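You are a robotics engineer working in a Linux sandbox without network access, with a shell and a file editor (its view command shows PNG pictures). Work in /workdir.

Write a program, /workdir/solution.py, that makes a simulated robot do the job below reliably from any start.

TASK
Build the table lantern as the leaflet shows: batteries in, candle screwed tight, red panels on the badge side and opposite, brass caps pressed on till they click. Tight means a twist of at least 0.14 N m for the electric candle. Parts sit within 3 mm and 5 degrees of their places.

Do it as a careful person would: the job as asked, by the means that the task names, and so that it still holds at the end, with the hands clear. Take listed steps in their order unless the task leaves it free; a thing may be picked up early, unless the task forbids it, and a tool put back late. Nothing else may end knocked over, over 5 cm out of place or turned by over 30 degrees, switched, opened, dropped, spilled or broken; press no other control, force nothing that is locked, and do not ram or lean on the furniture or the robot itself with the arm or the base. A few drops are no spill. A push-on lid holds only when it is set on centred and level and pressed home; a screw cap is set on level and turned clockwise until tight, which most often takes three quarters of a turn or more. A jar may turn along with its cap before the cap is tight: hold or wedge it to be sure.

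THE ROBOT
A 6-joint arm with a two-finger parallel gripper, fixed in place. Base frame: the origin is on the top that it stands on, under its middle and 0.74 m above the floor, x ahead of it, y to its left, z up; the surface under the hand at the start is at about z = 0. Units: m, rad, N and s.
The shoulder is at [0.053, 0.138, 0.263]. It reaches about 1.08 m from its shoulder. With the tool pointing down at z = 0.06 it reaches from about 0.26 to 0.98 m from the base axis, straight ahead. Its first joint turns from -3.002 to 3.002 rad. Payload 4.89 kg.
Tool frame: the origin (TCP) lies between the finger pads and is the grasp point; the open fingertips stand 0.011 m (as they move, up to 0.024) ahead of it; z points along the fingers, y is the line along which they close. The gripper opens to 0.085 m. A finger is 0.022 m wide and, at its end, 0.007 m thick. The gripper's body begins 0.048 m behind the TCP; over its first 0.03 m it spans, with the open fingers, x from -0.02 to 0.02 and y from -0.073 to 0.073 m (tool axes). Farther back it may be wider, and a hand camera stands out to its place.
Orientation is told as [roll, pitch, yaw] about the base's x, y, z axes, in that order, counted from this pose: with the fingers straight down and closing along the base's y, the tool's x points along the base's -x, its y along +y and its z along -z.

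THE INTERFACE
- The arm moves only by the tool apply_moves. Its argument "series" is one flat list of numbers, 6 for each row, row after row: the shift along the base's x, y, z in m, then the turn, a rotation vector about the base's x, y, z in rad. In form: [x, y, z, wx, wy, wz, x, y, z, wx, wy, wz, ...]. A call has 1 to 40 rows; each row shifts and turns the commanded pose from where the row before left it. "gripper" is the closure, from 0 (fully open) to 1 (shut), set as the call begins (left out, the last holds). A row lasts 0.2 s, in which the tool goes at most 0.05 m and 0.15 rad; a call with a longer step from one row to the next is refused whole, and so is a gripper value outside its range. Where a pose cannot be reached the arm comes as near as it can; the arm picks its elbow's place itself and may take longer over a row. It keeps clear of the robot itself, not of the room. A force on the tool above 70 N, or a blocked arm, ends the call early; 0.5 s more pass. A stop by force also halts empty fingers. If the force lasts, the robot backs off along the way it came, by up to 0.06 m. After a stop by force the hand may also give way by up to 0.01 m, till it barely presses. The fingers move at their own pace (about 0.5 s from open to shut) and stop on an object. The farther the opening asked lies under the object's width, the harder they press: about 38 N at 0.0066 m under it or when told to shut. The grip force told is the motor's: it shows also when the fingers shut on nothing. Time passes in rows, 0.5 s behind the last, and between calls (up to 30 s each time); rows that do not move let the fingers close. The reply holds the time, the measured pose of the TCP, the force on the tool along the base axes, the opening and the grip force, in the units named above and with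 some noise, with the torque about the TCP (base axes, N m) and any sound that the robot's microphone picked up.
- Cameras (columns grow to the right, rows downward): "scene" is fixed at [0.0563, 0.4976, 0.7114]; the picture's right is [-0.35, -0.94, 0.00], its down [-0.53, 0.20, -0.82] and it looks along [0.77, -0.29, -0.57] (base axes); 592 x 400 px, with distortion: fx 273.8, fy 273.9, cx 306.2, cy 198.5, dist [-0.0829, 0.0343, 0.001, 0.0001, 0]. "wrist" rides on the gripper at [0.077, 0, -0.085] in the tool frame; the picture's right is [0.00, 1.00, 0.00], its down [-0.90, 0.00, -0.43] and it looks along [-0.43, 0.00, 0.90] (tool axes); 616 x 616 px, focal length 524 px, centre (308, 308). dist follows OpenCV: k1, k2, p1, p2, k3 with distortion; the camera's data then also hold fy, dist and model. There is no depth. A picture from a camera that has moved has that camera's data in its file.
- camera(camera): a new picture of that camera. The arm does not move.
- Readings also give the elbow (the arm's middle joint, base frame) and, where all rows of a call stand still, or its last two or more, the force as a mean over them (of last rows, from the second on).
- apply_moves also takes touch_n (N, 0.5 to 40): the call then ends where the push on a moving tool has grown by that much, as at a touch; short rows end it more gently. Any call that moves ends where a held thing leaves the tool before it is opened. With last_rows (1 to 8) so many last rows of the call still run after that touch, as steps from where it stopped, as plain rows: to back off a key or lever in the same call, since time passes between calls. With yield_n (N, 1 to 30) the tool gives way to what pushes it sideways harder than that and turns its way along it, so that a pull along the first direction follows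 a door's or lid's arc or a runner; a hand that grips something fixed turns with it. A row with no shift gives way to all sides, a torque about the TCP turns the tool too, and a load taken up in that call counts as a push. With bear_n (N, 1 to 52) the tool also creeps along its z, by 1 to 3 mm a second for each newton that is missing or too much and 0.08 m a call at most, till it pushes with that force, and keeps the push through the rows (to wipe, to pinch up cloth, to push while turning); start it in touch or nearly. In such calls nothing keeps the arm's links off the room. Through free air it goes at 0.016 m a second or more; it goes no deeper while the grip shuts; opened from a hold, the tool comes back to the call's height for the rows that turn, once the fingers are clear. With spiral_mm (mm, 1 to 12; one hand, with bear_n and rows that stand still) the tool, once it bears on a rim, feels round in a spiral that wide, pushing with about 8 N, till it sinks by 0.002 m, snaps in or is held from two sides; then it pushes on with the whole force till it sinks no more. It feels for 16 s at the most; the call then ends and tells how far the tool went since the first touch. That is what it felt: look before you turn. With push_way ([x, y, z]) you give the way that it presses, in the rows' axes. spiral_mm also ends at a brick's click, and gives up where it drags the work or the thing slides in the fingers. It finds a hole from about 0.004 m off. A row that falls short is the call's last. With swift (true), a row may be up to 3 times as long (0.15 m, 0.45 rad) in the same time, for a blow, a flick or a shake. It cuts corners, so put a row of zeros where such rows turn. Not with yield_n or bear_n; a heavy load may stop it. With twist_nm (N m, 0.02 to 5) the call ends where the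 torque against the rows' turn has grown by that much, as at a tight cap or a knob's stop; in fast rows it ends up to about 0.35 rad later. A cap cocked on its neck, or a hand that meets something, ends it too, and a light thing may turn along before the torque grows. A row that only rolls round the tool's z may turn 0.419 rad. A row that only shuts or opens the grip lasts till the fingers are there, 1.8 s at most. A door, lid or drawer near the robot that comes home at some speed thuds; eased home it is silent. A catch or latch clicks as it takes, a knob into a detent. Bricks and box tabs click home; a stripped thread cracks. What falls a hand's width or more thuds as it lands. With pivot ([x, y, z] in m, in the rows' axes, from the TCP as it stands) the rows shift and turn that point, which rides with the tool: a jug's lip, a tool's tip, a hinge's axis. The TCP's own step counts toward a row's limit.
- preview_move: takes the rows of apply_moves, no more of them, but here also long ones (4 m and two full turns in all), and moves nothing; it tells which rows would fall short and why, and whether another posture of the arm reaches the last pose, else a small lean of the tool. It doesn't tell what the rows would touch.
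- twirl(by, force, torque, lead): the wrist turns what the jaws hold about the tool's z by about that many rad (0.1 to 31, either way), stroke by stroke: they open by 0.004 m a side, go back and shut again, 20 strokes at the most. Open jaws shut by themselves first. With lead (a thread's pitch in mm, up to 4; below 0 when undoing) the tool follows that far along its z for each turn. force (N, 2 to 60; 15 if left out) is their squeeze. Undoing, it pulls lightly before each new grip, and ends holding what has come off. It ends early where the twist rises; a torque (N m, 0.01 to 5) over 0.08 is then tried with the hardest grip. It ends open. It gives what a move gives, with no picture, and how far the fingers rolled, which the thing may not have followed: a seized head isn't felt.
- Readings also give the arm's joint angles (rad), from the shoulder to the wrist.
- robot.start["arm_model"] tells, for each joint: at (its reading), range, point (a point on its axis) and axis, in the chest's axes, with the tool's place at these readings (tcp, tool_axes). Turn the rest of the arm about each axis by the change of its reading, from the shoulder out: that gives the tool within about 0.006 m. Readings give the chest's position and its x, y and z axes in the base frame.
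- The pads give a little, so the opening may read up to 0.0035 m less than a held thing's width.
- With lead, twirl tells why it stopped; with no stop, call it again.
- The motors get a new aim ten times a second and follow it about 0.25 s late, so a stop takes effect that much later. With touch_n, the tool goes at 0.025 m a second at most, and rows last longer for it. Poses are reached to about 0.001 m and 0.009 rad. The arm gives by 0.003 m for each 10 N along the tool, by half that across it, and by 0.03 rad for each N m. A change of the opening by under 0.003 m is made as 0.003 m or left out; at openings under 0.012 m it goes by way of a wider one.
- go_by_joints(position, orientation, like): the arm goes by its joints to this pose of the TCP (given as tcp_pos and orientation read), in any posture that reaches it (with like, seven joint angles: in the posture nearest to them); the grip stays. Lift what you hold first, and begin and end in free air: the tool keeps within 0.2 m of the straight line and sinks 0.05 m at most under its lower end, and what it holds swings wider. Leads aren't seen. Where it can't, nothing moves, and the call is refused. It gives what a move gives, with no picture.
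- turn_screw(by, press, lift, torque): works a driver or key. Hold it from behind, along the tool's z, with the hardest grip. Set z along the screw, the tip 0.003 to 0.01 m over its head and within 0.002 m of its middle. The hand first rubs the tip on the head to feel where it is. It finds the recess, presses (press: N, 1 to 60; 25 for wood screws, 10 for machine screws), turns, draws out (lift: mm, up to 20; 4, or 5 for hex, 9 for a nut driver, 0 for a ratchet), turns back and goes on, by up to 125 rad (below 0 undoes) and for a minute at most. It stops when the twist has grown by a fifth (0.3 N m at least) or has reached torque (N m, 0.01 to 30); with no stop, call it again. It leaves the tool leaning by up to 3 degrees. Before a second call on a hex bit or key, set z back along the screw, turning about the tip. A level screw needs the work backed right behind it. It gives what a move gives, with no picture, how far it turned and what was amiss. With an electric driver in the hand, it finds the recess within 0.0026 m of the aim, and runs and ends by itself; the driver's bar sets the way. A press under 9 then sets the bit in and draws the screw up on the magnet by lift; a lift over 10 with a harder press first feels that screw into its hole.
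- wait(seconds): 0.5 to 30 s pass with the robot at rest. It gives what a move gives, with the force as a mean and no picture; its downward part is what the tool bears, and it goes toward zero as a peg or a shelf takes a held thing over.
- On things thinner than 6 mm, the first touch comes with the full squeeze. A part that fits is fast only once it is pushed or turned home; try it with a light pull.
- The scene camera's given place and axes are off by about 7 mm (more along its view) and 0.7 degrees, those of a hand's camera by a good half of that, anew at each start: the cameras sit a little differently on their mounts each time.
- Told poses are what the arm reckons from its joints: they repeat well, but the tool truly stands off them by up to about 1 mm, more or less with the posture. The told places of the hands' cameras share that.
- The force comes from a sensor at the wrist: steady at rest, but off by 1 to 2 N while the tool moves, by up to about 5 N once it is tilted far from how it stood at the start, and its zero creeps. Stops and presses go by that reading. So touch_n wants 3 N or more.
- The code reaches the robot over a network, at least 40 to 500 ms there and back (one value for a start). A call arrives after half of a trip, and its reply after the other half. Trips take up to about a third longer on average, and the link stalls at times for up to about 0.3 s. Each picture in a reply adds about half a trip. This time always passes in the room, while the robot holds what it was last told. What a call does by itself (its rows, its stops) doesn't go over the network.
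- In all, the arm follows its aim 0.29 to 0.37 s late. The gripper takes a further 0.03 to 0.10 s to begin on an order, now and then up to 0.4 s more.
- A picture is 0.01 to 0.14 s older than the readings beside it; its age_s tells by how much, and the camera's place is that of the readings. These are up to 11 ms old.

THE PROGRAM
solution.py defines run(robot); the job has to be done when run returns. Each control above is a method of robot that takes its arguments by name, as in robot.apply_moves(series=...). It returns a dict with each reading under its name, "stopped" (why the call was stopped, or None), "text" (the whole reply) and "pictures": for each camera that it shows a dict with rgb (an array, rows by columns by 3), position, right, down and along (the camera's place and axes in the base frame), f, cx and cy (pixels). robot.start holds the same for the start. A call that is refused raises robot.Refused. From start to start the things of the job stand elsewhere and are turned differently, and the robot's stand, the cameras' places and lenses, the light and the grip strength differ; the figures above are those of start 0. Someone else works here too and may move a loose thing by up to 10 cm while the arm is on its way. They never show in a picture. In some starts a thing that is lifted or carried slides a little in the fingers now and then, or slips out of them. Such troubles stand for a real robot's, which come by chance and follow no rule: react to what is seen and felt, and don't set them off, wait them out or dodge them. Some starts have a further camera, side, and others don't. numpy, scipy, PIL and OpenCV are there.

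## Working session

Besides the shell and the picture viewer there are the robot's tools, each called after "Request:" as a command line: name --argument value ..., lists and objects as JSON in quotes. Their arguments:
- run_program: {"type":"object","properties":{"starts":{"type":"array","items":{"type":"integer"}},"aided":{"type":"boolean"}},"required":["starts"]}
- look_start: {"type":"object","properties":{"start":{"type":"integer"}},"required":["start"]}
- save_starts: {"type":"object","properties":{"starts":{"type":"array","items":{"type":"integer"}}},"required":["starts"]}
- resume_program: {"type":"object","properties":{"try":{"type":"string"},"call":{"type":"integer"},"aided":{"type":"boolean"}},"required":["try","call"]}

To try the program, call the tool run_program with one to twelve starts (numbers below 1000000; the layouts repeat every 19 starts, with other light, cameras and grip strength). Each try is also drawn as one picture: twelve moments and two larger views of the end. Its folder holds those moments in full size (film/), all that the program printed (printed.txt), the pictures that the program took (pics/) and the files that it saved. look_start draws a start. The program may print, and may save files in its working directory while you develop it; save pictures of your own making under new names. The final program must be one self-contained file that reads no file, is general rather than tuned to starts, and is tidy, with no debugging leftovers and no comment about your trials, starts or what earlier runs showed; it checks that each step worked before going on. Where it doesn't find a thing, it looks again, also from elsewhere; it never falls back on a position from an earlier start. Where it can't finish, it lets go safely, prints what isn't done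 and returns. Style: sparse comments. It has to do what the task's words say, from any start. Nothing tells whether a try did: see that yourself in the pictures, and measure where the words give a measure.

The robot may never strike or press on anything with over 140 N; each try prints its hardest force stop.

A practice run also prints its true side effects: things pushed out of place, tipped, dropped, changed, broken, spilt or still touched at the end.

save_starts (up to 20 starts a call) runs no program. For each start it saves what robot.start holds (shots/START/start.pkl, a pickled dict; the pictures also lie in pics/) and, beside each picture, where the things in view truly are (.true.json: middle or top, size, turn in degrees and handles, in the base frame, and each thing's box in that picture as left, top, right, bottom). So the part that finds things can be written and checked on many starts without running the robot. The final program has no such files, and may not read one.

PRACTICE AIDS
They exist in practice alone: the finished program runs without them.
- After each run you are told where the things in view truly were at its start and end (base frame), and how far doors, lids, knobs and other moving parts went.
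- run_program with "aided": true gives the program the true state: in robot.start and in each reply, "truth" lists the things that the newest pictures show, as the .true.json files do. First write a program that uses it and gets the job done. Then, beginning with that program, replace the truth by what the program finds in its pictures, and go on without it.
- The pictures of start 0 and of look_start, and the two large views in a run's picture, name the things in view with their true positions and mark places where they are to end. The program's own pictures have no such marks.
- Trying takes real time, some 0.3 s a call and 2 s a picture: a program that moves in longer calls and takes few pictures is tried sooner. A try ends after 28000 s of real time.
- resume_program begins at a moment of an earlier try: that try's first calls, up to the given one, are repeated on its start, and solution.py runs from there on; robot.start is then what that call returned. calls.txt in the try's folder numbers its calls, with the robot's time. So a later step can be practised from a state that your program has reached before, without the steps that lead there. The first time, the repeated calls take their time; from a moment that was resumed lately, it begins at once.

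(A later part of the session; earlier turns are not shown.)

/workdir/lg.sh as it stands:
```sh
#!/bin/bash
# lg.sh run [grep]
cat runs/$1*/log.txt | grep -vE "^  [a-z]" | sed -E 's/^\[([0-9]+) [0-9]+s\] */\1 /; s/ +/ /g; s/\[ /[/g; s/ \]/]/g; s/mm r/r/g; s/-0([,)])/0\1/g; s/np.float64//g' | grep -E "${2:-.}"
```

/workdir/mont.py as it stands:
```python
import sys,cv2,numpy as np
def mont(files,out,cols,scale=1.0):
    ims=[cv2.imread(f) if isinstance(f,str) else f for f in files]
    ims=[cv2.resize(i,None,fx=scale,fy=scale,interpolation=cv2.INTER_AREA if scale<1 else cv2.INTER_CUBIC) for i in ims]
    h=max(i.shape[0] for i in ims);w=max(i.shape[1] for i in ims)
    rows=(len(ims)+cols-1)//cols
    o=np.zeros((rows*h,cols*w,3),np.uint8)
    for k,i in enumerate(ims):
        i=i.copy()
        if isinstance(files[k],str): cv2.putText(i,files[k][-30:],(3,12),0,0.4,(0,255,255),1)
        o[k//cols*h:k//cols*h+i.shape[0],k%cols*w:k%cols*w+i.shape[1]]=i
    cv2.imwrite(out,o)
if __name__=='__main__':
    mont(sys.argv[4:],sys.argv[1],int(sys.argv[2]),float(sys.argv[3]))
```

```bash
cd /workdir && cat src/i_*.py
```

```text
# ---------------------------------------------------------------- keeping track of things

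class Finder(Worker):
    def __init__(self, robot):
        super().__init__(robot)
        self.base, self.base_moved, self.base_checked = None, False, False
        self.last_seen, self.surveys = {}, 0

    @property
    def seated(self):
        return [t for t in self.scene.things if t.seat]

    def free_seats(self, kind=None):
        taken = [t.seat for t in self.seated]
        return [seat for seat in SEATS if seat not in taken and kind in (None, seat.kind)]

    def fresh_survey(self):
        """Views of the whole table. A swing to the right brings the shoulder forward, so the leaflet is sought first."""
        offset, views, unsure = (0.0, 0.15, -0.15)[self.surveys % 3], [], not self.scene.all("leaflet")
        self.surveys += 1
        self.withdraw()
        for arcs in SURVEY:
            if views and not self.lens.cast.any():
                self.lens.cast = table_colour(views)
            if views and unsure:
                self.scene.find_leaflet(Plan(views, *WORK_AREA))
            views += self.survey(arcs, offset)
        if not views:
            raise Blocked("no place to look from")
        return views

    def look_round(self):
        self.lens.error = np.eye(4)
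        views = self.fresh_survey()
        self.base = self.scene.find_base(Plan(views, *WORK_AREA), self.lens)
        if self.base is None:
            raise Trouble("the lantern's base is not to be seen")
        self.find_large_things(Plan(views, *WORK_AREA))
        if not self.scene.all("leaflet") and self.surveys < 3:
            raise Trouble("the leaflet is not to be seen")
        return views

    def find_parts(self, views):
        views += self.calibrate(views)
        plan = Plan(views, *WORK_AREA)
        self.find_large_things(plan)
        for kind in ("frame", "holder"):
            self.scene.add_found(kind, self.scene.find_flat(kind, plan), 1)
        for kind in ("candle", "battery", "cap"):
            self.follow_hints(kind, views)
        log('\n' + '\n'.join('  ' + t.kind + ' ' + desc(t.pose) for t in self.scene.things))  # DEV
        turned_right = facing_badge(self.base.pose, views, self.scene.but(self.base))
        if turned_right is None or not all(self.scene.all(kind) for kind in RACKS):
            raise Trouble("the badge or a rack is not to be seen")
        self.base.pose, self.base_moved = turned_right, False
        for part in self.scene.all("post") + self.scene.all("panel"):
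            views += self.read_marks(part, views)

    def find_large_things(self, plan):
        scene = self.scene
        scene.things, scene.z = [self.base] + scene.all("leaflet"), self.base.pose[2, 3]
        scene.find_leaflet(plan)
        for kind in RACKS:
            scene.find_rack(kind, plan)

    def calibrate(self, views):
        """Learns the table's height and colour and the camera's mounting from views round the base."""
        base, others, close = self.base, self.scene.but(self.base), []
        top = carry(base.pose, base.shape.edges[::8, 0])
        for _ in range(4):
            close.append(self.look(top, 0.27, close, [base]))
        for reach in (0.012, 0.003):
            base.pose = fit(base.shape, base.pose, views + close, (0.01, 0.01, 0.01, 0, 0, 0.1), others,
                            reach=reach, lens=self.lens).pose
        for view in close:
            self.see_lantern(view)
        base.pose[2, 3] = self.scene.z = self.feel_height() - 0.035
        for reach in (0.005, 0.002):
            base.pose = fit(base.shape, base.pose, views + close, (0.01, 0.01, 0, 0.002, 0.002, 0.1), others,
                            reach=reach, lens=self.lens).pose
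        log('felt base', desc(base.pose), self.lens.error[:3, 3] * 1e3, rotvec(self.lens.error[:3, :3]) * 1e3)  # DEV
        base.pose = level(*base.pose[:3, 3], heading(base.pose[:3, 0]))
        turn = np.linspace(0, 4 * PI, 120)
        ring = carry(base.pose, np.c_[np.cos(turn), np.sin(turn), 0 * turn] * np.linspace(0.12, 0.14, 120)[:, None])
        tints = tint_at(ring, views + close, self.scene.things)
        warmth = tints[:, 0] - tints[:, 2]
        self.lens.cast = self.lens.cast + np.median(tints[warmth < np.percentile(warmth, 60)], axis=0)
        return close

    def feel_height(self):
        """Touches the base's top with the shut fingers and returns its height."""
        self.open_to(0)
        spots = [carry(self.base.pose, (0.033 * a, 0.033 * b, 0.035)) for a, b in CORNERS]
        poses = [pose(spot + (fingertip(0) + 0.012) * EZ, rot(EZ * yaw) @ DOWN)
                 for spot in spots for yaw in np.arange(8) * PI / 4]
        above = max(poses, key=self.space(self.base).gap)
        self.go(shifted(above, 0.04 * EZ))
        self.see_lantern(self.snap())
        touched = self.arm.through((above, 0.005), (shifted(above, -0.025 * EZ), 0.001), touch_n=4)
        height = self.arm.tool[2, 3] - fingertip(0)
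        self.arm.fly(straight(self.arm.aim, shifted(above, 0.05 * EZ)))
        if not touched or abs(height - spots[0][2]) > 0.008:
            raise Trouble("the base is not where it was seen")
        return height

    def follow_hints(self, kind, views):
        """Adds the round things that these views hint at and that close looks from two sides bear out."""
        scene, visited, added = self.scene, [], []
        for hint in scene.find_round(kind, views):
            guess, close = Thing(kind, hint.pose), []
            if len(scene.all(kind)) == NEEDED[kind] or hint.score < CHANCE or len(visited) > 7:
                break
            if scene.room_for(guess) and all(np.linalg.norm(guess.centre - spot) > 0.04 for spot in visited):
                visited.append(guess.centre)
                with contextlib.suppress(Blocked):
                    for _ in range(2):
                        close.append(self.look(carry(guess.pose, guess.shape.cloud), 0.25, close))
                fits = [f for f in scene.find_round(kind, close) if near(f.pose, hint.pose, 0.1, 4)] + [hint]
                added += scene.add_found(kind, fits, NEEDED[kind])
                log('  hint', kind, desc(hint.pose), hint.score, '->', fits[0].score, [desc(t.pose) for t in added[-1:]])  # DEV
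        return added

    def read_marks(self, part, views):
        """Reads a panel's colour or where a post's grooves lie. Returns the closer views that this took."""
        closer = []
        while len(closer) < 6:
            if part.kind == "panel":
                reading = part.red = is_red(part.pose, views + closer, self.scene.things)
            else:
                reading = facing_grooves(part.pose, views + closer, self.scene.but(part), both=len(closer) < 3)
                part.pose = part.pose if reading is None else reading
            if reading is not None:
                log('  marks', part.kind, len(closer))  # DEV
                return closer
            closer.append(self.look(part.centre[None] + 0.03 * EZ, 0.3, closer, [part]))
        self.forget(part)
        raise Trouble(f"the sides of a {part.kind} are not to be seen")

    def lantern_shape(self):
        back = inverse(self.base.pose)
        return Assembly([(t.shape, back @ t.pose) for t in [self.base] + self.seated])

    def move_lantern(self, T):
        change = level(*T[:2, 3], self.scene.z, heading(T[:3, 0])) @ inverse(self.base.pose)
        for thing in [self.base] + self.seated:
            thing.pose = change @ thing.pose

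    def see_lantern(self, view):
        """The base's pose as this view shows it. A poor view will do only after a check from elsewhere."""
        found = fit(self.lantern_shape(), self.base.pose, [view], (0.002, 0.002, 0.0002, 0, 0, 0.01),
                    self.scene.but(self.base, *self.seated), reach=0.003)
        log('  lantern', diff(inverse(self.base.pose) @ found.pose), found.score, found.count)  # DEV
        if found.support > 1.5:
            return found.pose
        if self.base_checked:
            return self.base.pose
        self.base_moved = True
        raise Trouble("the lantern does not show where it was")

    def find_lantern(self):
        base, views = self.base, []
        shape, others = self.lantern_shape(), self.scene.but(base, self.held, *self.seated)
        for _ in range(4):
            views.append(self.look(base.pose[None, :3, 3] + 0.1 * EZ, 0.38, views, [base] + self.seated))
            plan, fits = Plan(views, base.pose[:2, 3] - 0.3, base.pose[:2, 3] + 0.3), []
            for T in plan.matches(shape, level(0, 0, self.scene.z), PI / 2, 4) + [base.pose]:
                nearest = min((T @ turned(EZ, k * PI / 2) for k in range(4)), key=lambda P: apart(P, base.pose)[1])
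                badged = facing_badge(nearest, views, others)
                fits.append(fit(shape, nearest if badged is None else badged, views, ON_TABLE, others, reach=0.006))
            best = max(fits, key=lambda f: f.score * (f.count > 100))
            log('find lantern', desc(best.pose), best.score, best.count)  # DEV
            if best.score > 0.42 and len(views) > 1:
                self.move_lantern(best.pose)
                self.base_moved, self.base_checked = False, True
                return
        raise Trouble("the lantern is not to be seen")

    def forget(self, thing):
        self.last_seen[thing.kind] = np.r_[thing.centre[:2], self.scene.z]
        self.scene.things.remove(thing)

    def see_leaflet(self, leaflet):
        """Corrects the leaflet's pose after it has been moved."""
        views = []
        with contextlib.suppress(Blocked):
            for end in (-0.12, 0.12):
                views.append(self.look(carry(leaflet.pose, [(end, 0.12, 0.21)]), 0.3, (), [leaflet]))
        found = fit(leaflet.shape, leaflet.pose, views, ON_TABLE, self.scene.but(leaflet), reach=0.012)
        log('  seen', diff(inverse(leaflet.pose) @ found.pose), found.score, found.count)  # DEV
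        if found.support > 1:
            leaflet.pose = found.pose

    def restock(self, kind):
        """Looks for a missing thing: round the spot where it was last, then all over the table."""
        spot, views = self.last_seen.pop(kind, None), []
        if kind == "leaflet":
            return self.scene.find_leaflet(Plan(self.fresh_survey(), *WORK_AREA))
        if spot is not None:
            around = spot + 0.06 * np.array([(a, b, 0.2) for a, b in CORNERS + ((0, 0),)])
            for _ in range(4):
                views.append(self.look(around, 0.3 + 1.2 * SHAPES[kind].radius, views))
                if len(views) > 1 and self.search(kind, views):
                    return
        if not self.search(kind, views + self.fresh_survey()):
            raise Trouble(f"a {kind} is not to be found")

    def search(self, kind, views):
        """Adds missing things of this kind that show in their rack, in a seat or on the table."""
        scene, wanted, added = self.scene, NEEDED[kind], []
        fits = [(fit_racked(part, views, scene.things), None) for part in scene.empty_slots(kind)]
        for seat in self.free_seats(kind):
            fits.append((fit(SHAPES[kind], self.base.pose @ seat.pose, views, (0.0005, 0.0005, 0.002, 0, 0, 0),
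                             scene.things, reach=0.003), seat))
        log('  slots', [(round(f.score, 2), f.count) for f, _ in fits])  # DEV
        for found, seat in sorted(fits, key=lambda pair: -pair[0].score):
            if found.score > 0.55 and found.count > 40 and len(scene.all(kind)) < wanted:
                added.append(Thing(kind, self.base.pose @ seat.pose if seat else found.pose))
                added[-1].seat = seat
                scene.things.append(added[-1])
        if kind in ROUND:
            added += self.follow_hints(kind, views)
        else:
            added += scene.add_found(kind, scene.find_flat(kind, Plan(views, *WORK_AREA)), wanted)
        log('search', kind, [desc(t.pose) for t in added])  # DEV
        for part in added:
            if kind in ("post", "panel") and not part.seat:
                self.read_marks(part, views)
        return added

    def confirm(self, part, view):
        """Corrects the pose of a part that is about to be taken."""
        before, rest = part.pose, Scene(self.scene.but(part), self.scene.z)
        if part.racked:
            found = fit(part.shape, before, [view], (0.001, 0.001, 0.0003, 0.01, 0.003, 0.01), rest.things, before, 0.002)
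        else:
            turn = 0 if part.kind in ROUND and part.upright else 0.1
            found = fit(part.shape, before, [view], (0.004, 0.004, 0, 0, 0, turn), rest.things)
        log('  confirm', diff(inverse(before) @ found.pose), found.score, found.count)  # DEV
        for rival in rest.find_round(part.kind, [view]) if part.kind in ROUND else ():
            other = Thing(part.kind, rival.pose)
            if rival.score > found.score + 0.1 and np.linalg.norm(other.centre - part.centre) < 0.04 and rest.room_for(other):
                log('  rival', desc(rival.pose), rival.score)  # DEV
                found = rival
        if found.score < 0.45:
            self.forget(part)
            raise Trouble(f"the {part.kind} is not where it was")
        part.pose = found.pose
        if not near(before, part.pose, 0.007, 0.3):
            raise Trouble(f"the {part.kind} has shifted")
```

```bash
cd /workdir && cat src/j_*.py src/k_*.py
```

```text
# ---------------------------------------------------------------- handling things

class Handler(Finder):
    def __init__(self, robot):
        super().__init__(robot)
        self.held_width, self.tried = 0.0, []

    def planner(self, part):
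        return Planner(part, self.scene.but(part), self.scene.z, self.tried)

    def close_on(self, tool, width):
        """Goes in from the standoff and shuts the fingers. Backs out again unless they meet that width."""
        arm, opening = self.arm, self.arm.width
        arm.through((backed(tool, STANDOFF - 0.01), 0.005), (backed(tool, 0.004), 0.005), (tool, 0.002), touch_n=6)
        if apart(arm.tool, tool)[0] < 0.003:
            arm.grip(0)
            log('  gripped', arm.width, diff(inverse(tool) @ arm.tool), arm.force, arm.reading['grasp_force'])  # DEV
            if abs(arm.width - width) < min(0.005, 0.5 * width):
                return True
            arm.grip(opening)
        arm.line(backed(tool, STANDOFF), 0.01)
        return False

    def take(self, part, move):
        arm, grip = self.arm, move.grip
        log('TAKE', part.kind, desc(part.pose), move.cost, joints_for(move.start @ grip.tool))  # DEV
        part.pose = move.start
        self.tried.append(part.pose @ grip.tool)
        self.open_to(move.opening)
        self.go(backed(part.pose @ grip.tool, STANDOFF))
        self.confirm(part, self.snap())
        if self.space(part).gap(part.pose @ grip.tool) < -0.001:
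            raise Trouble(f"no room for the fingers at the {part.kind}")
        if not self.close_on(part.pose @ grip.tool, grip.width):
            self.forget(part)
            raise Trouble(f"the fingers missed the {part.kind}")
        error = inverse(arm.tool) @ part.pose @ grip.tool
        self.held, self.held_width = part, arm.width
        self.hold = pose(error[:3, 3] * (1, 0, 1), rot(rotvec(error[:3, :3]) * EY)) @ inverse(grip.tool)
        arm.shift(0.03 * part.way_up, 0.005)
        self.check_grip()

    @property
    def grip_lost(self):
        return self.arm.width < 0.5 * self.held_width

    def check_grip(self):
        if self.held and self.grip_lost:
            part, self.held = self.held, None
            part.pose = self.arm.tool @ self.hold
            self.forget(part)
            raise Trouble(f"the {part.kind} slipped out of the fingers")

    def see_hold(self, view):
        """Corrects how the part sits in the fingers, also where a flat-sided one has slid between them."""
        part, tool, others = self.held, view.tool, self.scene.but(self.held)
        pads = backed(tool, 0.01 - fingertip(self.held_width))
        found = fit(part.shape, part.pose, [view], (0.001, 0.0005, 0.0003, 0.004, 0.02, 0.004), others, pads, 0.002)
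        log('  hold', diff(inverse(pads) @ found.pose @ inverse(part.pose) @ pads), found.score, found.count)  # DEV
        if part.kind not in ROUND:
            swung = [pads @ turned(EY, a) @ inverse(pads) @ part.pose for a in np.linspace(-0.3, 0.3, 31)]
            slid = max((fit(part.shape, T, [view], (0.001, 0.0005, 0.001, 0.004, 0.02, 0.004), others, pads, 0.002)
                        for T in likeliest(part.shape, swung, [view], others, 0.012, 0.001, [EZ])[:4]),
                       key=lambda f: f.support)
            if slid.support > found.support + 1.5:
                log('  SLID', diff(inverse(pads) @ slid.pose @ inverse(part.pose) @ pads), slid.score, slid.count)  # DEV
                found = slid
        if found.score > 0.4:
            part.pose, self.hold = found.pose, inverse(tool) @ found.pose

    def release(self):
        arm = self.arm
        self.held, self.base_checked = None, False
        arm.grip(self.held_width + 0.008)
        arm.fly(straight(arm.aim, backed(arm.tool, RETREAT), 0.02))

    def over(self, goal, height):
        """The tool's pose with the held part this far over the goal."""
        return shifted(goal, height * EZ) @ inverse(self.hold)

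    def height_over(self, goal):
        return (self.arm.tool @ self.hold - goal)[2, 3]

    def lower(self, goal, *stages):
        """Lowers the held part through these heights, each with its stride, until it meets something."""
        gentle = 6 if self.held.kind in ("panel", "strip") else 10
        self.arm.through(*[(self.over(goal, height), stride) for height, stride in stages], touch_n=gentle)
        log('  lower', diff(inverse(goal) @ self.arm.tool @ self.hold), self.arm.force)  # DEV

    def enter(self, goal, inside, feel_round):
        """Lowers the held part past the rim of its seat. Returns whether it got below that height."""
        self.lower(goal, (self.height_over(goal) - 0.002, 0.002), (inside - 0.007, 0.002))
        if feel_round and self.height_over(goal) > inside:
            self.check_grip()
            self.arm.follow([self.arm.aim] * 2, bear_n=8, spiral_mm=3, push_way=[0.0, 0.0, -1.0])
            log('  spiral', diff(inverse(goal) @ self.arm.tool @ self.hold), self.arm.force)  # DEV
        return self.height_over(goal) < inside

    def bring_home(self, goal):
        """Takes a part that has entered its seat to the bottom. Returns whether it is deep enough to be let go."""
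        kind = self.held.kind
        if kind != "battery" and self.height_over(goal) > 0.003 and not self.grip_lost:
            self.lower(goal, (0.002, 0.005), (-0.008, 0.002))
        if kind in ROUND and self.height_over(goal) > 0.003 and not self.grip_lost:
            self.push(self.over(goal, 0), 30 if kind == "battery" else 12, lambda: self.height_over(goal) < 0.001)
        return kind in ROUND or self.grip_lost or self.height_over(goal) < 0.007

    def push(self, target, limit, arrived):
        """Bears down by steps, steering against the arm's sideways give, until arrived() or the force limit."""
        arm, idle = self.arm, self.arm.force[2]
        for _ in range(80):
            if arrived() or arm.force[2] - idle > limit:
                break
            if arm.shift(np.r_[0.6 * (target - arm.tool)[:2, 3], -0.0025]):
                break
            log('    push', (arm.tool - target)[:3, 3] * 1e3, arm.force)  # DEV
        done = arrived()
        arm.line(arm.tool, 0.005)
        return done

    def aim_at(self, place, height):
        """Hovers over a place on the lantern until a picture agrees, and returns that place as seen."""
        for _ in range(3):
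            self.arm.line(self.over(self.base.pose @ place, height), 0.005, touch_n=6)
            self.check_grip()
            view = self.snap()
            self.see_hold(view.without_load())
            seen = self.see_lantern(view)
            self.move_lantern(seen)
            if near(self.held.pose, shifted(seen @ place, height * EZ), 0.004, 0.04):
                break
        return seen @ place

    def insert(self, seats):
        """Puts the held part into one of these seats, or down again if this grip won't do."""
        part = self.held
        entry, clear = ENTRY[part.kind], CLEAR[part.kind]
        _, k, goal = self.planner(part).putting([self.base.pose @ seat.pose for seat in seats], clear + HEADROOM,
                                                inverse(self.hold), self.held_width, 0.002)
        if goal is None or abs(self.hold[1, 2]) > 0.1:
            self.set_down()
            raise Trouble(f"the {part.kind} has to be taken anew")
        place = inverse(self.base.pose) @ goal
        log('PUT', SEATS.index(seats[k]), joints_for(self.over(goal, 0)))  # DEV
        self.tried.append(self.over(goal, 0))
        self.go(self.over(goal, clear + HEADROOM))
        for attempt in range(3):
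            again = attempt > 0 or part.kind == "candle"
            goal = self.aim_at(place, (entry if again else clear) + 0.006)
            self.arm.clicked = False
            if self.enter(goal, INSIDE[part.kind], again) and self.bring_home(goal):
                part.seat, part.pose = seats[k], self.base.pose @ place
                part.secured = part.kind not in ROUND and not self.grip_lost and abs(self.height_over(goal)) < 0.0015
                return self.release()
        self.arm.line(self.over(goal, clear + HEADROOM), 0.005)
        self.set_down()
        raise Trouble(f"the {part.kind} does not go into its seat")

    def set_down(self, place=None):
        """Lays the held part at this place, or else back in its rack or on a free spot."""
        part, planner = self.held, self.planner(self.held)
        slots = [slot.pose for slot in Scene(planner.others).empty_slots(part.kind)]
        places = [place] if place is not None else slots + planner.resting_places()
        _, k, goal = planner.putting(places, 0.03, inverse(self.hold), self.held_width, 0.002)
        if goal is None:
            raise Trouble(f"nowhere to put the {part.kind} down")
        log('DOWN', desc(goal))  # DEV
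        self.tried.append(self.over(goal, 0))
        self.go(self.over(goal, 0.03))
        self.check_grip()
        if place is None and k < len(slots) and not self.enter(goal, 0.006, True):
            self.arm.line(self.over(goal, 0.03), 0.005)
            raise Trouble(f"the {part.kind} does not go back into its rack")
        self.arm.through((self.over(goal, min(0.005, self.height_over(goal))), 0.005), (self.over(goal, -0.002), 0.001), touch_n=4)
        part.pose = goal
        self.release()

    def press(self, part):
        """Pushes a seated part home with the shut fingers."""
        arm = self.arm
        self.open_to(0)
        ridge = np.linspace(-0.015, 0.015, 31) if part.kind in ("panel", "strip", "frame") else np.zeros(1)
        top = carry(part.seat.pose, ridge[:, None] * EX + part.shape.bounds[1][2] * EZ)
        spot, space = carry(self.base.pose, top.mean(0)), self.space(part)
        rise = max(INSIDE[part.kind] + 0.008, HEADROOM) * EZ
        for lean in (0, 0.12, 0.24, 0.36):
            axes = rot(EZ * bearing(spot)) @ rot(-EY * lean)
            poses = [backed(pose(spot - 0.009 * EZ, axes @ rot(EZ * yaw) @ DOWN), fingertip(0) + 0.009)
                     for yaw in np.arange(12) * PI / 6]
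            costs = [awkwardness(space, T, shifted(T, rise)) + 0.05 * apart(T, arm.aim)[1] for T in poses]
            if min(costs) < np.inf:
                break
        else:
            raise Trouble(f"no way to press on the {part.kind}")
        touching = inverse(self.base.pose) @ poses[np.argmin(costs)]
        self.go(shifted(self.base.pose @ touching, rise))
        self.move_lantern(self.see_lantern(self.snap()))
        touching = self.base.pose @ touching

        def proud():
            ahead = carry(inverse(arm.tool) @ self.base.pose, top)
            return ahead[np.all(np.abs(ahead[:, :2]) < (0.011, 0.007), axis=1), 2].min(initial=1) - fingertip(0)

        def home():
            return arm.clicked and proud() < 0.0016 if part.kind == "cap" else proud() < 0.001

        arm.through((shifted(touching, 0.015 * EZ), 0.004), (shifted(touching, -0.008 * EZ), 0.0015), touch_n=4)
        log('PRESS', part.kind, lean, proud() * 1e3)  # DEV
        present = proud() > -0.004
        done = present and (home() or self.push(touching, 50 if part.kind in ROUND else 12, home) or proud() < 0.0012)
        log('  pressed', done, proud() * 1e3)  # DEV
        arm.fly(straight(arm.aim, shifted(touching, rise), 0.01))
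        if not present:
            self.forget(part)
        if not done:
            raise Trouble(f"the {part.kind} is not home")

    def screw(self, candle):
        """Turns the candle clockwise, stroke by stroke, until it holds the twist."""
        arm, grip, opening = self.arm, grips(candle)[0], 0.064
        self.open_to(opening)

        def stroke():
            space, spot = self.space(candle), carry(candle.pose, grip.tool[:3, 3])
            poses = [pose(spot, rot(-EZ * a) @ DOWN) for a in np.arange(52) * PI / 13]
            runs = [list(run) for free, run in itertools.groupby(poses, lambda T: space.gap(T) > 0.004) if free]
            if not runs or max(map(len, runs)) < 3:
                raise Trouble("no room to turn the candle")
            return max(runs, key=len)

        self.go(backed(stroke()[0], STANDOFF))
        self.move_lantern(self.see_lantern(self.snap()))
        way, total, twist = stroke(), 0.0, 0.0
        idle = arm.twist
        if not self.close_on(way[0], grip.width):
            self.forget(candle)
            raise Trouble("the candle is not on its socket")
        while True:
            start = arm.reading["joint angles"][-1]
            sinking = [shifted(T, -THREAD_PITCH * k / 26 * EZ) for k, T in enumerate(way)]
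            if arm.follow(sinking[1:], twist_nm=0.1):
                while twist < TIGHT and joints_for(way[-1])[5] - arm.reading["joint angles"][-1] > 0.07:
                    arm.follow([arm.aim @ turned(EZ, 0.06)])
                    twist = arm.twist - idle
                    log('  twist', total + arm.reading["joint angles"][-1] - start, twist)  # DEV
            total += arm.reading["joint angles"][-1] - start
            log('SCREW', total, arm.twist - idle, arm.force)  # DEV
            arm.grip(opening)
            if twist >= TIGHT or total > 8 * PI:
                break
            way = [shifted(T, (sinking[-1] - way[-1])[:3, 3]) for T in way]
            arm.fly(way[::-1])
            idle = arm.twist
            arm.grip(0)
        arm.fly(straight(arm.aim, backed(arm.aim, STANDOFF), 0.02))
        candle.pose = self.base.pose @ pose(0.0355 * EZ)
        if twist < TIGHT:
            raise Trouble("the candle does not tighten")

    def slide(self, thing, T):
        """Draws the base or the leaflet over the table to this pose."""
        T = level(*T[:2, 3], thing.pose[2, 3], heading(T[:3, 0]))
        arm, move = self.arm, self.planner(thing).slide(T)
        if move is None:
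            raise Trouble(f"no way to move the {thing.kind}")
        log('SLIDE', thing.kind, desc(thing.pose), desc(T))  # DEV
        self.tried.append(thing.pose @ move.grip.tool)
        self.open_to(move.opening)
        self.go(backed(thing.pose @ move.grip.tool, STANDOFF))
        if thing is self.base:
            self.move_lantern(self.see_lantern(self.snap()))
        if not self.close_on(thing.pose @ move.grip.tool, move.grip.width):
            if thing is not self.base:
                self.forget(thing)
            raise Trouble(f"the fingers missed the {thing.kind}")
        hold = inverse(arm.tool) @ thing.pose
        stopped = arm.line(T @ inverse(thing.pose) @ arm.aim, 0.004, touch_n=25 if thing is self.base else 8)
        reached = arm.tool @ hold
        thing.pose = level(*reached[:2, 3], self.scene.z, heading(reached[:3, 0]))
        log('  slid', desc(thing.pose), arm.force)  # DEV
        arm.grip(move.opening)
        arm.fly(straight(arm.aim, backed(arm.tool, RETREAT), 0.02))
        if thing is not self.base:
            self.see_leaflet(thing)
        if stopped:
            raise Trouble(f"the {thing.kind} met something")

    def get_clear(self):
        """Backs the hand out of a tight spot after a step has failed."""
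        arm, space = self.arm, self.space()
        if space.gap(arm.tool) < 0.003 or np.linalg.norm(arm.force) > 10:
            ways = [shifted(arm.tool, 0.04 * EZ)] + ([] if self.held else [backed(arm.tool, 0.04)])
            arm.line(max(ways, key=space.gap), 0.005, touch_n=20)


# ---------------------------------------------------------------- the job

class Builder(Handler):
    def __init__(self, robot):
        super().__init__(robot)
        self.chores = [self.take_stock, self.place_base, self.clear_caps]
        self.leaflet_due, self.unsettled = {}, False

    def seats_for(self, part):
        """The empty seats that suit a part, the farthest first."""
        return sorted((seat for seat in self.free_seats(part.kind) if seat.red == part.red),
                      key=lambda seat: -np.hypot(*(self.base.pose @ seat.pose)[:2, 3]))

    def goals(self, part):
        return [self.base.pose @ seat.pose for seat in self.seats_for(part)], CLEAR[part.kind] + HEADROOM

    def take_stock(self):
        views = self.look_round()
        for leaflet in self.scene.all("leaflet"):
            if shoulder_gap(leaflet) < 0.011:
                self.nudge(leaflet)
                views = self.look_round()
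        self.find_parts(views)

    def nudge(self, leaflet):
        """Draws the leaflet just out of the circle that the arm's shoulder sweeps."""
        steps = itertools.product(np.arange(-10, 11) * 0.01, np.arange(-3, 4) * 0.006, np.arange(-3, 4) * 0.04)
        for T in slides(leaflet, steps, self.scene.but(leaflet), lambda P: shoulder_gap(Thing("leaflet", P)) > 0.02):
            if self.planner(leaflet).slide(T):
                if not near(T, leaflet.pose, 0.015, 0.1):
                    self.leaflet_due.setdefault(None, leaflet.pose)
                return self.slide(leaflet, T)

    def place_base(self):
        T = roomy_place(self.base, self.scene.but(self.base), self.scene.z)
        if max(apart(T, self.base.pose)) > 0.005:
            self.slide(self.base, T)
            self.base_moved = True

    def clear_caps(self):
        """Moves away caps that the finished lantern would shut in."""
        walls = lantern(self.base.pose, "post", "panel", "strip", "frame")
        staying = [t for t in self.scene.things if t.kind not in NEEDED] + walls
        for cap in self.scene.all("cap"):
            if not Planner(cap, staying, self.scene.z).can_take():
                place, move = self.planner(cap).detour(*self.goals(cap), walls)
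                if move:
                    self.take(cap, move)
                    self.set_down(place)

    def fetch(self, kind):
        """Takes a part of this kind, or else brings one nearer to being taken."""
        parts = sorted((t for t in self.scene.all(kind) if not t.seat), key=lambda t: -np.hypot(*t.pose[:2, 3]))
        for part in parts:
            move = self.planner(part).move(part.pose, *self.goals(part))
            if move:
                return self.take(part, move)
        for part in parts:
            place, move = self.planner(part).detour(*self.goals(part))
            if move:
                self.take(part, move)
                return self.set_down(place)
        for part, leaflet in itertools.product(parts, self.scene.all("leaflet")):
            T = self.planner(part).leaflet_aside(leaflet, *self.goals(part))
            if T is not None:
                self.leaflet_due.setdefault(None if kind in ("frame", "cap") else "frame", leaflet.pose)
                return self.slide(leaflet, T)
        raise Trouble(f"no {kind} can be reached")

    def return_leaflet(self, stage):
        """Puts the leaflet where it is due once this kind of part is next, or at the end for None."""
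        self.slide(self.scene.all("leaflet")[0], self.leaflet_due[stage])
        del self.leaflet_due[stage]

    def secure(self, part):
        """Screws or presses a seated part home."""
        if part.kind == "candle":
            self.screw(part)
        else:
            self.press(part)
        part.secured = True

    def step(self):
        """Does the next thing that the job needs. Returns False once nothing is left."""
        loose = [t for t in self.seated if not t.secured]
        kind = next((seat.kind for seat in self.free_seats()), None)
        if self.base_moved and self.take_stock not in self.chores:
            self.find_lantern()
        elif self.held and self.held.kind == kind:
            self.insert(self.seats_for(self.held))
        elif self.held:
            self.set_down()
        elif self.last_seen:
            self.restock(next(iter(self.last_seen)))
        elif self.chores:
            self.chores[0]()
            self.chores.pop(0)
        elif loose:
            self.secure(loose[0])
        elif kind in self.leaflet_due:
            self.return_leaflet(kind)
        elif kind is None:
            return False
        elif len(self.scene.all(kind)) < NEEDED[kind]:
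            self.restock(kind)
        else:
            self.fetch(kind)
        return True

    def attempt(self, action, *arguments):
        """The action's result, or True after printing why it failed."""
        try:
            return action(*arguments)
        except (Trouble, self.arm.robot.Refused) as trouble:
            print("setback:", trouble)
            log('SETBACK', trouble)  # DEV
            self.unsettled = True
            return True

    def recover(self):
        """Takes stock after a setback. Where the arm has touched something, the leaflet's place is in doubt."""
        self.attempt(self.check_grip)
        self.attempt(self.get_clear)
        if self.arm.leant:
            self.attempt(self.withdraw)
            self.last_seen["leaflet"] = None
        self.unsettled = self.arm.leant = False

    def build(self):
        done = fruitless = 0
        while fruitless < PATIENCE and self.attempt(self.step):
            if self.unsettled or self.arm.leant:
                self.recover()
            fruitless += 1
            if sum(t.secured for t in self.seated) > done:
                done, fruitless, self.tried = done + 1, 0, []
            save(self)  # DEV

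    def finish(self):
        if self.held:
            self.attempt(self.set_down)
        for stage in ("frame", None):
            if stage in self.leaflet_due and not self.held:
                self.attempt(self.return_leaflet, stage)
        self.attempt(self.withdraw)
        home = [t.seat for t in self.seated if t.secured]
        missing = collections.Counter(seat.kind for seat in SEATS if seat not in home)
        undone = [f"{count} x {kind} not fitted" for kind, count in missing.items()]
        undone += ["leaflet not put back"] * bool(self.leaflet_due)
        print("not done: " + ", ".join(undone) if undone else "the lantern is built")


def run(robot):
    builder = Builder(robot)
    builder.build()
    builder.finish()
```

```bash
cd /workdir && cat harness.py dry.py why.py wk.py ed.py sv.py
```

```text
# ---- development harness
import pickle, time, base64, zlib, traceback
np.set_printoptions(suppress=True, linewidth=200, precision=2)
CALLS = [0]
VERBOSE = [False]
def desc(T): return f'({T[0,3]*1e3:.1f},{T[1,3]*1e3:.1f},{T[2,3]*1e3:.1f}) yaw {np.degrees(heading(T[:3,0] if abs(T[2,2])>.7 else T[:3,2])):.1f} tilt {np.degrees(np.arccos(np.clip(T[2,2],-1,1))):.1f}'
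def diff(T): return 'd(%.1f,%.1f,%.1f)mm r(%.0f,%.0f,%.0f)' % (*T[:3,3]*1e3, *rotvec(T[:3,:3])*1e3)
T0 = time.time()
def log(*a): print(f'[{CALLS[0]} {time.time()-T0:.0f}s]', *[f'{x:.3g}' if isinstance(x, float) else x for x in a], file=LOG, flush=True)
LOG = open('log.txt', 'w')
RAW = open('raw.txt', 'w')
class Counted:
    def __init__(s, robot): s._r = robot; s.start = robot.start; s.Refused = robot.Refused; s.truth = None
    def __getattr__(s, name):
        def call(**k):
            r = getattr(s._r, name)(**k); CALLS[0] += 1
            s.truth = r.get('truth', s.truth)
            if 'tcp_pos' in r:
                ser = np.array(k.get('series', [0]*6)).reshape(-1, 6)
                print(CALLS[0], name[:5], len(ser), ser.sum(0)*1e3, {a: b for a, b in k.items() if a != 'series'}, 't', r['time_s'], np.array(r['tcp_pos'])*1e3, r['orientation'], 'F', r['contact_force'], 'M', r['torque'], 'w', r['width'], r['grasp_force'], r['stopped'], '|', ' '.join(l for l in r['text'].split('\n') if not l.startswith(('time_s', 'tcp_pos', 'orientation', 'contact_force', 'torque', 'width', 'grasp_force', 'joint angles', 'elbow', 'chest'))), file=RAW, flush=True)
            return r
        return call
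_snap = Worker.snap
def snap(self):
    v = _snap(self); v.call = CALLS[0]
    pickle.dump(dict(jpg=cv2.imencode('.jpg', v.rgb, [1, 98, cv2.IMWRITE_JPEG_SAMPLING_FACTOR, cv2.IMWRITE_JPEG_SAMPLING_FACTOR_444])[1], told=v.told, tool=v.tool, width=self.arm.width, f=v.focal, mid=v.middle, state=state(self), truth=self.arm.robot.truth), open('v%03d.pkl' % CALLS[0], 'wb'))
    tr = self.arm.robot.truth
    if tr and self.held:
        tr = tr['things'] if isinstance(tr, dict) else tr
        c = [t for t in tr if self.held.kind in t['name'] and 'rack' not in t['name'] and 'holder' not in t['name'] and 'centre' in t]
        if c:
            t = min(c, key=lambda t: np.linalg.norm(self.held.centre - t['centre'])); d = (t['centre'] - self.held.centre) * 1e3
            log('  true' if np.linalg.norm(d) < 2.2 else '  TRUE', d.round(1), 'tilt', t['tilt'])
    return v
Worker.snap = snap
def state(w):
    th = w.scene.things
    L = lambda v: v.tolist() if isinstance(v, (np.ndarray, np.generic)) else SEATS.index(v) if isinstance(v, Seat) else v
    return dict(err=w.lens.error.tolist(), cast=w.lens.cast.tolist(), z=float(w.scene.z), aim=w.arm.aim.tolist(), held=th.index(w.held) if w.held in th else None, hold=None if w.hold is None else w.hold.tolist(),
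        things=[{k: L(v) for k, v in t.__dict__.items() if k != 'shape'} for t in th], extra={k: L(v) for k, v in w.__dict__.items() if isinstance(v, (bool, int, float, str, np.ndarray)) and k != 'hold'},
        chores=[c.__name__ for c in w.chores], due={k: L(v) for k, v in w.leaflet_due.items()}, last_seen={k: L(v) for k, v in w.last_seen.items()})
def save(w):
    pickle.dump(state(w), open('st%03d.pkl' % CALLS[0], 'wb'))
def restore(w, s):
    w.lens.error, w.lens.cast, w.scene.z, w.arm.aim = np.array(s['err']), np.array(s['cast'], np.float32), s['z'], np.array(s['aim'])
    w.scene.things = []; A = lambda d: {k: np.array(v) if isinstance(v, list) else v for k, v in d.items()}
    for d in s['things']:
        t = Thing(d['kind'], None); t.__dict__.update(A(d)); w.scene.things.append(t)
        if t.seat is not None: t.seat = SEATS[t.seat]
    w.base = (w.scene.all('base') or [None])[0]; w.held = None if s['held'] is None else w.scene.things[s['held']]; w.hold = None if s['hold'] is None else np.array(s['hold'])
    w.__dict__.update(A(s.get('extra', {}))); w.chores = [getattr(w, c) for c in s['chores']]; w.last_seen = A(s['last_seen']); w.leaflet_due = A(s.get('due', {}))
"""dry.py [-v] run... : plan the whole job offline from a run's first full state"""
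from wk import *
import wk,dev,traceback,warnings; warnings.simplefilter("ignore")
LOGS=[]
import os
def _log(*a):
    LOGS.append(a)
    if os.environ.get("V") and a[0][0]!=" ": print(round(time.process_time()),*a,file=sys.stderr,flush=True)
dev.log=_log
dev.diff=diff; dev.save=lambda w:0
class Fake:
    class Refused(Exception): pass
    def __init__(s,T): s.T=T; s.w=.085; s.start=s.read(); s.next=0; s.q=[]
    def read(s,stopped=None):
        return dict(tcp_pos=s.T[:3,3].copy(),orientation=Rotation.from_matrix(s.T[:3,:3]@DOWN).as_euler('xyz'),width=s.w,contact_force=[0,0,0],torque=[0,0,0],stopped=stopped,text='',grasp_force=0)
    def apply_moves(s,series,gripper=None,**k):
        for r in np.reshape(series,(-1,6)): s.T=pose(s.T[:3,3]+r[:3],rot(r[3:])@s.T[:3,:3]); q=joints_for(s.T); s.q+=[q]*(q is not None)
        if gripper is not None: s.w=max((1-gripper)*OPEN,s.next); s.next=0
        return s.read()
class Dry(Builder):
    def snap(s):
        if s.held: s.held.pose=s.arm.tool@s.hold
        class V:
            def without_load(s): return s
        return V()
    def restock(s,k): raise SystemExit('restock '+k)
    def see_leaflet(s,*a): pass
    def confirm(s,*a): pass
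    def see_hold(s,*a): pass
    def see_lantern(s,v): return s.base.pose
    def find_lantern(s): s.base_moved=False
    def close_on(s,tool,width): s.arm.robot.next=width; return super().close_on(tool,width)
    def lower(s,goal,*st): s.arm.line(s.over(goal,max(st[-1][0],0)))
    def push(s,t,*a): return True
    def screw(s,c):
        s.close_on,keep=(lambda *a:1/0),s.close_on
        try: super().screw(c)
        except ZeroDivisionError: pass
        finally: s.close_on=keep
    def press(s,part):
        th=s.arm.through; s.arm.through=lambda *st,**k: th((shifted(st[-1][0],.008*EZ),.04))
        try: super().press(part)
        finally: s.arm.through=th
def first_state(run):
    for f in sorted(glob.glob(f'runs/{run}*/st*.pkl')):
        s=pickle.load(open(f,'rb'))
        if 'take_stock' not in s['chores']: return s
def dry(s,change=None):
    LOGS.clear(); w=Dry(Fake(np.array(s['aim']))); restore(w,s); t=time.time(); w.arm.robot.w=0
    if change: change(w)
    for L in w.scene.all('leaflet'):
        if shoulder_gap(L)<.011: w.nudge(L)
    import io,contextlib; o=io.StringIO()
    with contextlib.redirect_stdout(o):
        try: w.build(); w.finish()
        except SystemExit as e: print(e)
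        except Exception as e: print(' '.join(traceback.format_exc().split(chr(10))[-5:])[-300:])
    q=np.array(w.arm.robot.q); c=collections.Counter(a[0] for a in LOGS)
    return f"{time.time()-t:.0f}s down {c['DOWN']} slide {[a[1] for a in LOGS if a[0]=='SLIDE']} q {q.min(0)[:2].round(1)} {dict(collections.Counter(o.getvalue().strip().split(chr(10))))}"
if __name__=='__main__':
    for r in sys.argv[1:]:
        if r=='-v': continue
        print(r,dry(first_state(r)),flush=True)
        if '-v' in sys.argv:
            for a in LOGS:
                if a[0][0]!=' ': print(*a)
from dry import *
def why(w,kind,leaflet=False):
  for p in w.scene.all(kind):
    if p.seat: continue
    pl=w.planner(p); print(desc(p.pose))
    if not leaflet: pl.others=[t for t in pl.others if t.kind!='leaflet']
    for k,g in enumerate(pl.grips+pl.rough):
        m=pl.taking(p.pose,g); u=pl.putting(*w.goals(p),g.tool,g.width)[0]
        if m or u<9: print(k,round(g.cost,2),(g.tool[:3,3]*1e3).round(),g.tool[:3,2].round(2),m and round(m.cost,2),round(u,2))
    print('spots',np.round(pl.free_spots(),2).tolist(),pl.can_deliver(*w.goals(p)))
def load(run,n):
    s=pickle.load(open(glob.glob(f'runs/{run}*/st{n:03d}.pkl')[0],'rb')); w=Dry(Fake(np.array(s['aim']))); restore(w,s); return w
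if __name__=='__main__': why(load(sys.argv[1],int(sys.argv[2])),sys.argv[3])
from sv import *
import re
_h=open('harness.py').read()
exec(_h[_h.index('def restore'):]); exec(_h[_h.index('def diff'):_h.index('T0 =')])
class FakeRobot:
    class Refused(Exception): pass
def worker(run,n):
    d=glob.glob(f'/workdir/runs/{run}*')[0]; f=glob.glob(f'{d}/st{n:03d}.pkl')
    s=pickle.load(open(f[0],'rb')) if f else pickle.load(open(f'{d}/v{n:03d}.pkl','rb'))['state']
    l=[l for l in open(d+'/raw.txt') if int(l.split()[0])<=n][-1]
    A=np.array(s['aim']); r=FakeRobot(); r.start=dict(tcp_pos=A[:3,3],orientation=Rotation.from_matrix(A[:3,:3]@DOWN).as_euler('xyz'),width=float(re.search(r' w ([-\d.]+)',l)[1]),contact_force=[0,0,0])
    w=Builder(r); restore(w,s); return w
def nearest(w,T,width=None,k=3):
    sp=w.space(); b=body_balls(joints_for(T),width or sp.width,sp.load); out=[]
    for t in w.scene.but(w.held):
        g=t.shape.distance(carry(inverse(t.pose),b[:,:3]))-b[:,3]; i=g.argmin(); out.append((round(g[i]*1e3,1),t.kind,int(i-len(b)),b[i].round(3)))
    return sorted(out,key=lambda o:o[0])[:k]
def edit(f,*pairs):
    f='/workdir/'+f; s=open(f).read()
    for a,b in pairs:
        assert s.count(a)==1,(f,a,s.count(a))
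        s=s.replace(a,b)
    open(f,'w').write(s)
def swap(f,start,end,new):
    f='/workdir/'+f; s=open(f).read(); a=s.index(start); b=s.index(end,a+1) if end else len(s)
    open(f,'w').write(s[:a]+new+s[b:])
"""sv.py run call[:x0,y0,size] ... [-o overlay]"""
from dev import *
def loadview(run,n,lens=None):
    d=pickle.load(open(glob.glob(f'/workdir/runs/{run}*/v{int(n):03d}.pkl')[0],'rb')); s=d['state']
    if lens is None: lens=Lens(); lens.error=np.array(s['err']); lens.cast=np.array(s['cast'],np.float32)
    T=d['told']; v=View(dict(rgb=cv2.imdecode(d['jpg'],1),position=T[:3,3],right=T[:3,0],down=T[:3,1],along=T[:3,2],f=d['f'],cx=d['mid'][0]+.5,cy=d['mid'][1]+.5),lens,d['tool'],d['width'])
    v.things=[]; v.truth=d['truth']; v.state=s
    for k,x in enumerate(s['things']):
        t=Thing(x['kind'],None); t.__dict__.update({a:np.array(b) if isinstance(b,list) else b for a,b in x.items()}); v.things.append(t)
        if k==s['held']: t.pose=v.tool@np.array(s['hold']); v.held=t; v.load=[copy.copy(t)]
    return v
if __name__=='__main__':
    a=[x for x in sys.argv[2:] if x[0]!='-']; ims=[]; run=sys.argv[1]
    S=616 if len(a)<=2 else 420 if len(a)<=6 else 320
    for x in a:
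        if '/' in x: run,x=x.split('/')
        n,_,c=x.partition(':'); v=loadview(run,n)
        x0,y0,sz=map(int,c.split(',')) if c else (0,0,616); sc=S/sz
        im=draw(v,v.things if '-o' in sys.argv else [],sc)[int(y0*sc):int(y0*sc)+S,int(x0*sc):int(x0*sc)+S]
        im=cv2.resize(im,(S,S)); cv2.putText(im,n,(4,16),0,.6,(0,255,255),2); ims.append(im)
    mont(ims,'v/a.png',min(len(ims),2 if len(a)==4 else 3 if len(a)<=6 else 4),1)
```

```bash
cd /workdir && ./lg.sh 030_start66 | tail -25; ls runs/030_start66*/ | head -80 | tr '\n' ' '; echo; ./lg.sh 030_start73 | tail -40
```

```text
203 slots [(0.06, 192), (0.14, 47), (0.0, 0), (0.0, 0), (0.08, 48)]
203 search post []
205 slots [(0.06, 192), (0.14, 47), (0.0, 0), (0.0, 0), (0.06, 128)]
205 search post []
207 slots [(0.05, 329), (0.04, 231), (0.05, 64), (0.0, 0), (0.07, 150)]
207 search post []
229 slots [(0.08, 704), (0.08, 558), (0.08, 331), (0.11, 329), (0.05, 435)]
229 search post []
229 SETBACK a post is not to be found
251 slots [(0.11, 385), (0.08, 473), (0.07, 462), (0.11, 246), (0.04, 280)]
251 search post []
251 SETBACK a post is not to be found
273 slots [(0.09, 302), (0.1, 293), (0.07, 459), (0.06, 469), (0.03, 275)]
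273 search post []
273 SETBACK a post is not to be found
295 slots [(0.1, 428), (0.11, 362), (0.09, 272), (0.09, 331), (0.03, 280)]
295 search post []
295 SETBACK a post is not to be found
317 slots [(0.12, 382), (0.08, 471), (0.06, 455), (0.13, 245), (0.03, 280)]
317 search post []
317 SETBACK a post is not to be found
339 slots [(0.08, 352), (0.09, 296), (0.07, 454), (0.06, 466), (0.03, 278)]
339 search post []
339 SETBACK a post is not to be found
339 END 695 139
calls.txt film film.png log.txt pics printed.txt raw.txt solution.py st063.pkl st073.pkl st079.pkl st092.pkl st097.pkl st103.pkl st117.pkl st122.pkl st128.pkl st135.pkl st153.pkl st159.pkl st166.pkl st172.pkl st179.pkl st185.pkl st192.pkl st198.pkl st199.pkl st229.pkl st251.pkl st273.pkl st295.pkl st317.pkl v003.pkl v005.pkl v007.pkl v009.pkl v011.pkl v013.pkl v016.pkl v018.pkl v020.pkl v022.pkl v024.pkl v026.pkl v028.pkl v030.pkl v033.pkl v037.pkl v039.pkl v041.pkl v043.pkl v045.pkl v047.pkl v049.pkl v051.pkl v053.pkl v055.pkl v057.pkl v059.pkl v061.pkl v063.pkl v066.pkl v076.pkl v082.pkl v095.pkl v100.pkl v106.pkl v120.pkl v125.pkl v131.pkl v138.pkl v156.pkl v162.pkl v169.pkl v175.pkl v182.pkl v188.pkl v195.pkl v201.pkl v203.pkl 
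283 lantern d(0.2,0.3,0.2)r(0,0,-1) 0.754 740
284 lower d(1.0,-0.1,135.3)r(4,-2,-1) [-0.3 -0.4 -0.1]
285 lower d(1.0,-0.2,-0.2)r(4,-3,-1) [-0.2 0. 1.1]
287 TAKE strip (796.1,-608.4,23.9) yaw -179.8 tilt 1.3 0.424 [-0.91 1.24 0.69 2.2 1.27 2.26]
290 confirm d(0.7,-0.3,-0.0)r(1,0,-2) 0.928 90
292 gripped 0.0052 d(-0.3,-0.1,0.1)r(5,-2,3) [-0.1 1. 0.6] 33.8
293 PUT 11 [-0.55 0.93 0.8 1.51 1.9 -0.97]
296 true [-0.7 -0.8 -0.] tilt 0
296 hold d(-0.0,-0.3,-0.0)r(0,7,0) 0.827 56
296 lantern d(-0.2,-0.2,-0.1)r(0,0,0) 0.694 460
297 lower d(-0.7,-0.2,22.2)r(-4,-3,-4) [0.1 -0.2 0.1]
298 lower d(-0.4,-0.6,0.1)r(-5,-2,-4) [-0.3 -0.4 2.]
300 TAKE strip (795.8,-553.0,24.1) yaw -179.8 tilt 1.1 0.22 [-0.83 1.2 0.7 2.05 1.44 2.32]
303 confirm d(0.5,-0.2,-0.0)r(1,0,-1) 0.94 90
305 gripped 0.0048 d(-0.8,0.4,-1.0)r(4,-1,5) [0.7 1.4 0.9] 34.2
306 PUT 12 [-0.52 0.66 1.35 2.17 1.68 -2.55]
307 SETBACK stopped in row 5: the held thing left the tool; the commanded pose is now the measured one
307 SETBACK the strip slipped out of the fingers
311 slots [(0.49, 138), (0.3, 187), (0.0, 0), (0.0, 0), (0.0, 0)]
311 search strip []
313 slots [(0.35, 201), (0.17, 242), (0.0, 0), (0.0, 0), (0.0, 0)]
313 search strip []
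315 slots [(0.28, 266), (0.27, 316), (0.0, 0), (0.0, 0), (0.0, 0)]
315 search strip []
337 slots [(0.26, 283), (0.21, 431), (0.06, 44), (0.37, 140), (0.4, 193)]
337 search strip []
337 SETBACK a strip is not to be found
359 slots [(0.0, 0), (0.34, 201), (0.11, 47), (0.35, 105), (0.54, 165)]
359 search strip []
359 SETBACK a strip is not to be found
381 slots [(0.12, 44), (0.0, 0), (0.16, 70), (0.11, 128), (0.11, 60)]
381 search strip []
381 SETBACK a strip is not to be found
403 slots [(0.13, 13), (0.06, 97), (0.07, 46), (0.42, 88), (0.44, 181)]
403 search strip []
403 SETBACK a strip is not to be found
425 slots [(0.0, 0), (0.34, 195), (0.09, 49), (0.36, 107), (0.5, 166)]
425 search strip []
425 SETBACK a strip is not to be found
425 END 986 118
```

```bash
cd /workdir && cat dev.py; ls runs/030_start66*/film | head; ls runs | tail -30
```

```text
import glob,pickle,time,sys
for _f in sorted(glob.glob('/workdir/src/[a-y]_*.py')): exec(compile(open(_f).read(),_f,'exec'))
from mont import mont
log=print
np.set_printoptions(suppress=True,linewidth=160,precision=4)
def loadv(f,lens):
    d=pickle.load(open(f,'rb')); v=View(d,lens,pose(d['tcp'],d['R']),d.get('width',0.085)); v.truth=d.get('truth'); return v
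def desc(T): return f'({T[0,3]*1e3:.1f},{T[1,3]*1e3:.1f},{T[2,3]*1e3:.1f}) yaw {np.degrees(heading(T[:3,0] if abs(T[2,2])>.7 else T[:3,2])):.1f} tilt {np.degrees(np.arccos(np.clip(T[2,2],-1,1))):.1f}'
def draw(v,things,sc=1,gam=0.7,others=()):
    im=cv2.resize((255*(v.rgb[...,::-1]/255)**gam).astype(np.uint8),None,fx=sc,fy=sc,interpolation=cv2.INTER_CUBIC if sc>=1 else cv2.INTER_AREA)
    v=v.without_load()
    for t in things:
        _,px,_=visible_edges(t.shape,t.pose,v,[o for o in list(things)+list(others) if o is not t])
        for u in np.round((px+.5)*sc-.5).astype(int): im[u[1],u[0]]=(0,255,0)
    return im
00_0s.png
01_27s.png
02_74s.png
03_133s.png
04_175s.png
05_211s.png
06_268s.png
07_318s.png
08_401s.png
09_505s.png
024_start23
025_start38
025_start39
025_start40
025_start42
025_start43
025_start44
025_start45
025_start46
026_start47
026_start48
026_start49
026_start50
026_start51
026_start52
026_start53
026_start54
026_start55
026_start56
026_start57
027_start22
028_start38
029_start38
030_start63
030_start66
030_start68
030_start73
030_start74
030_start76
031_start76
```

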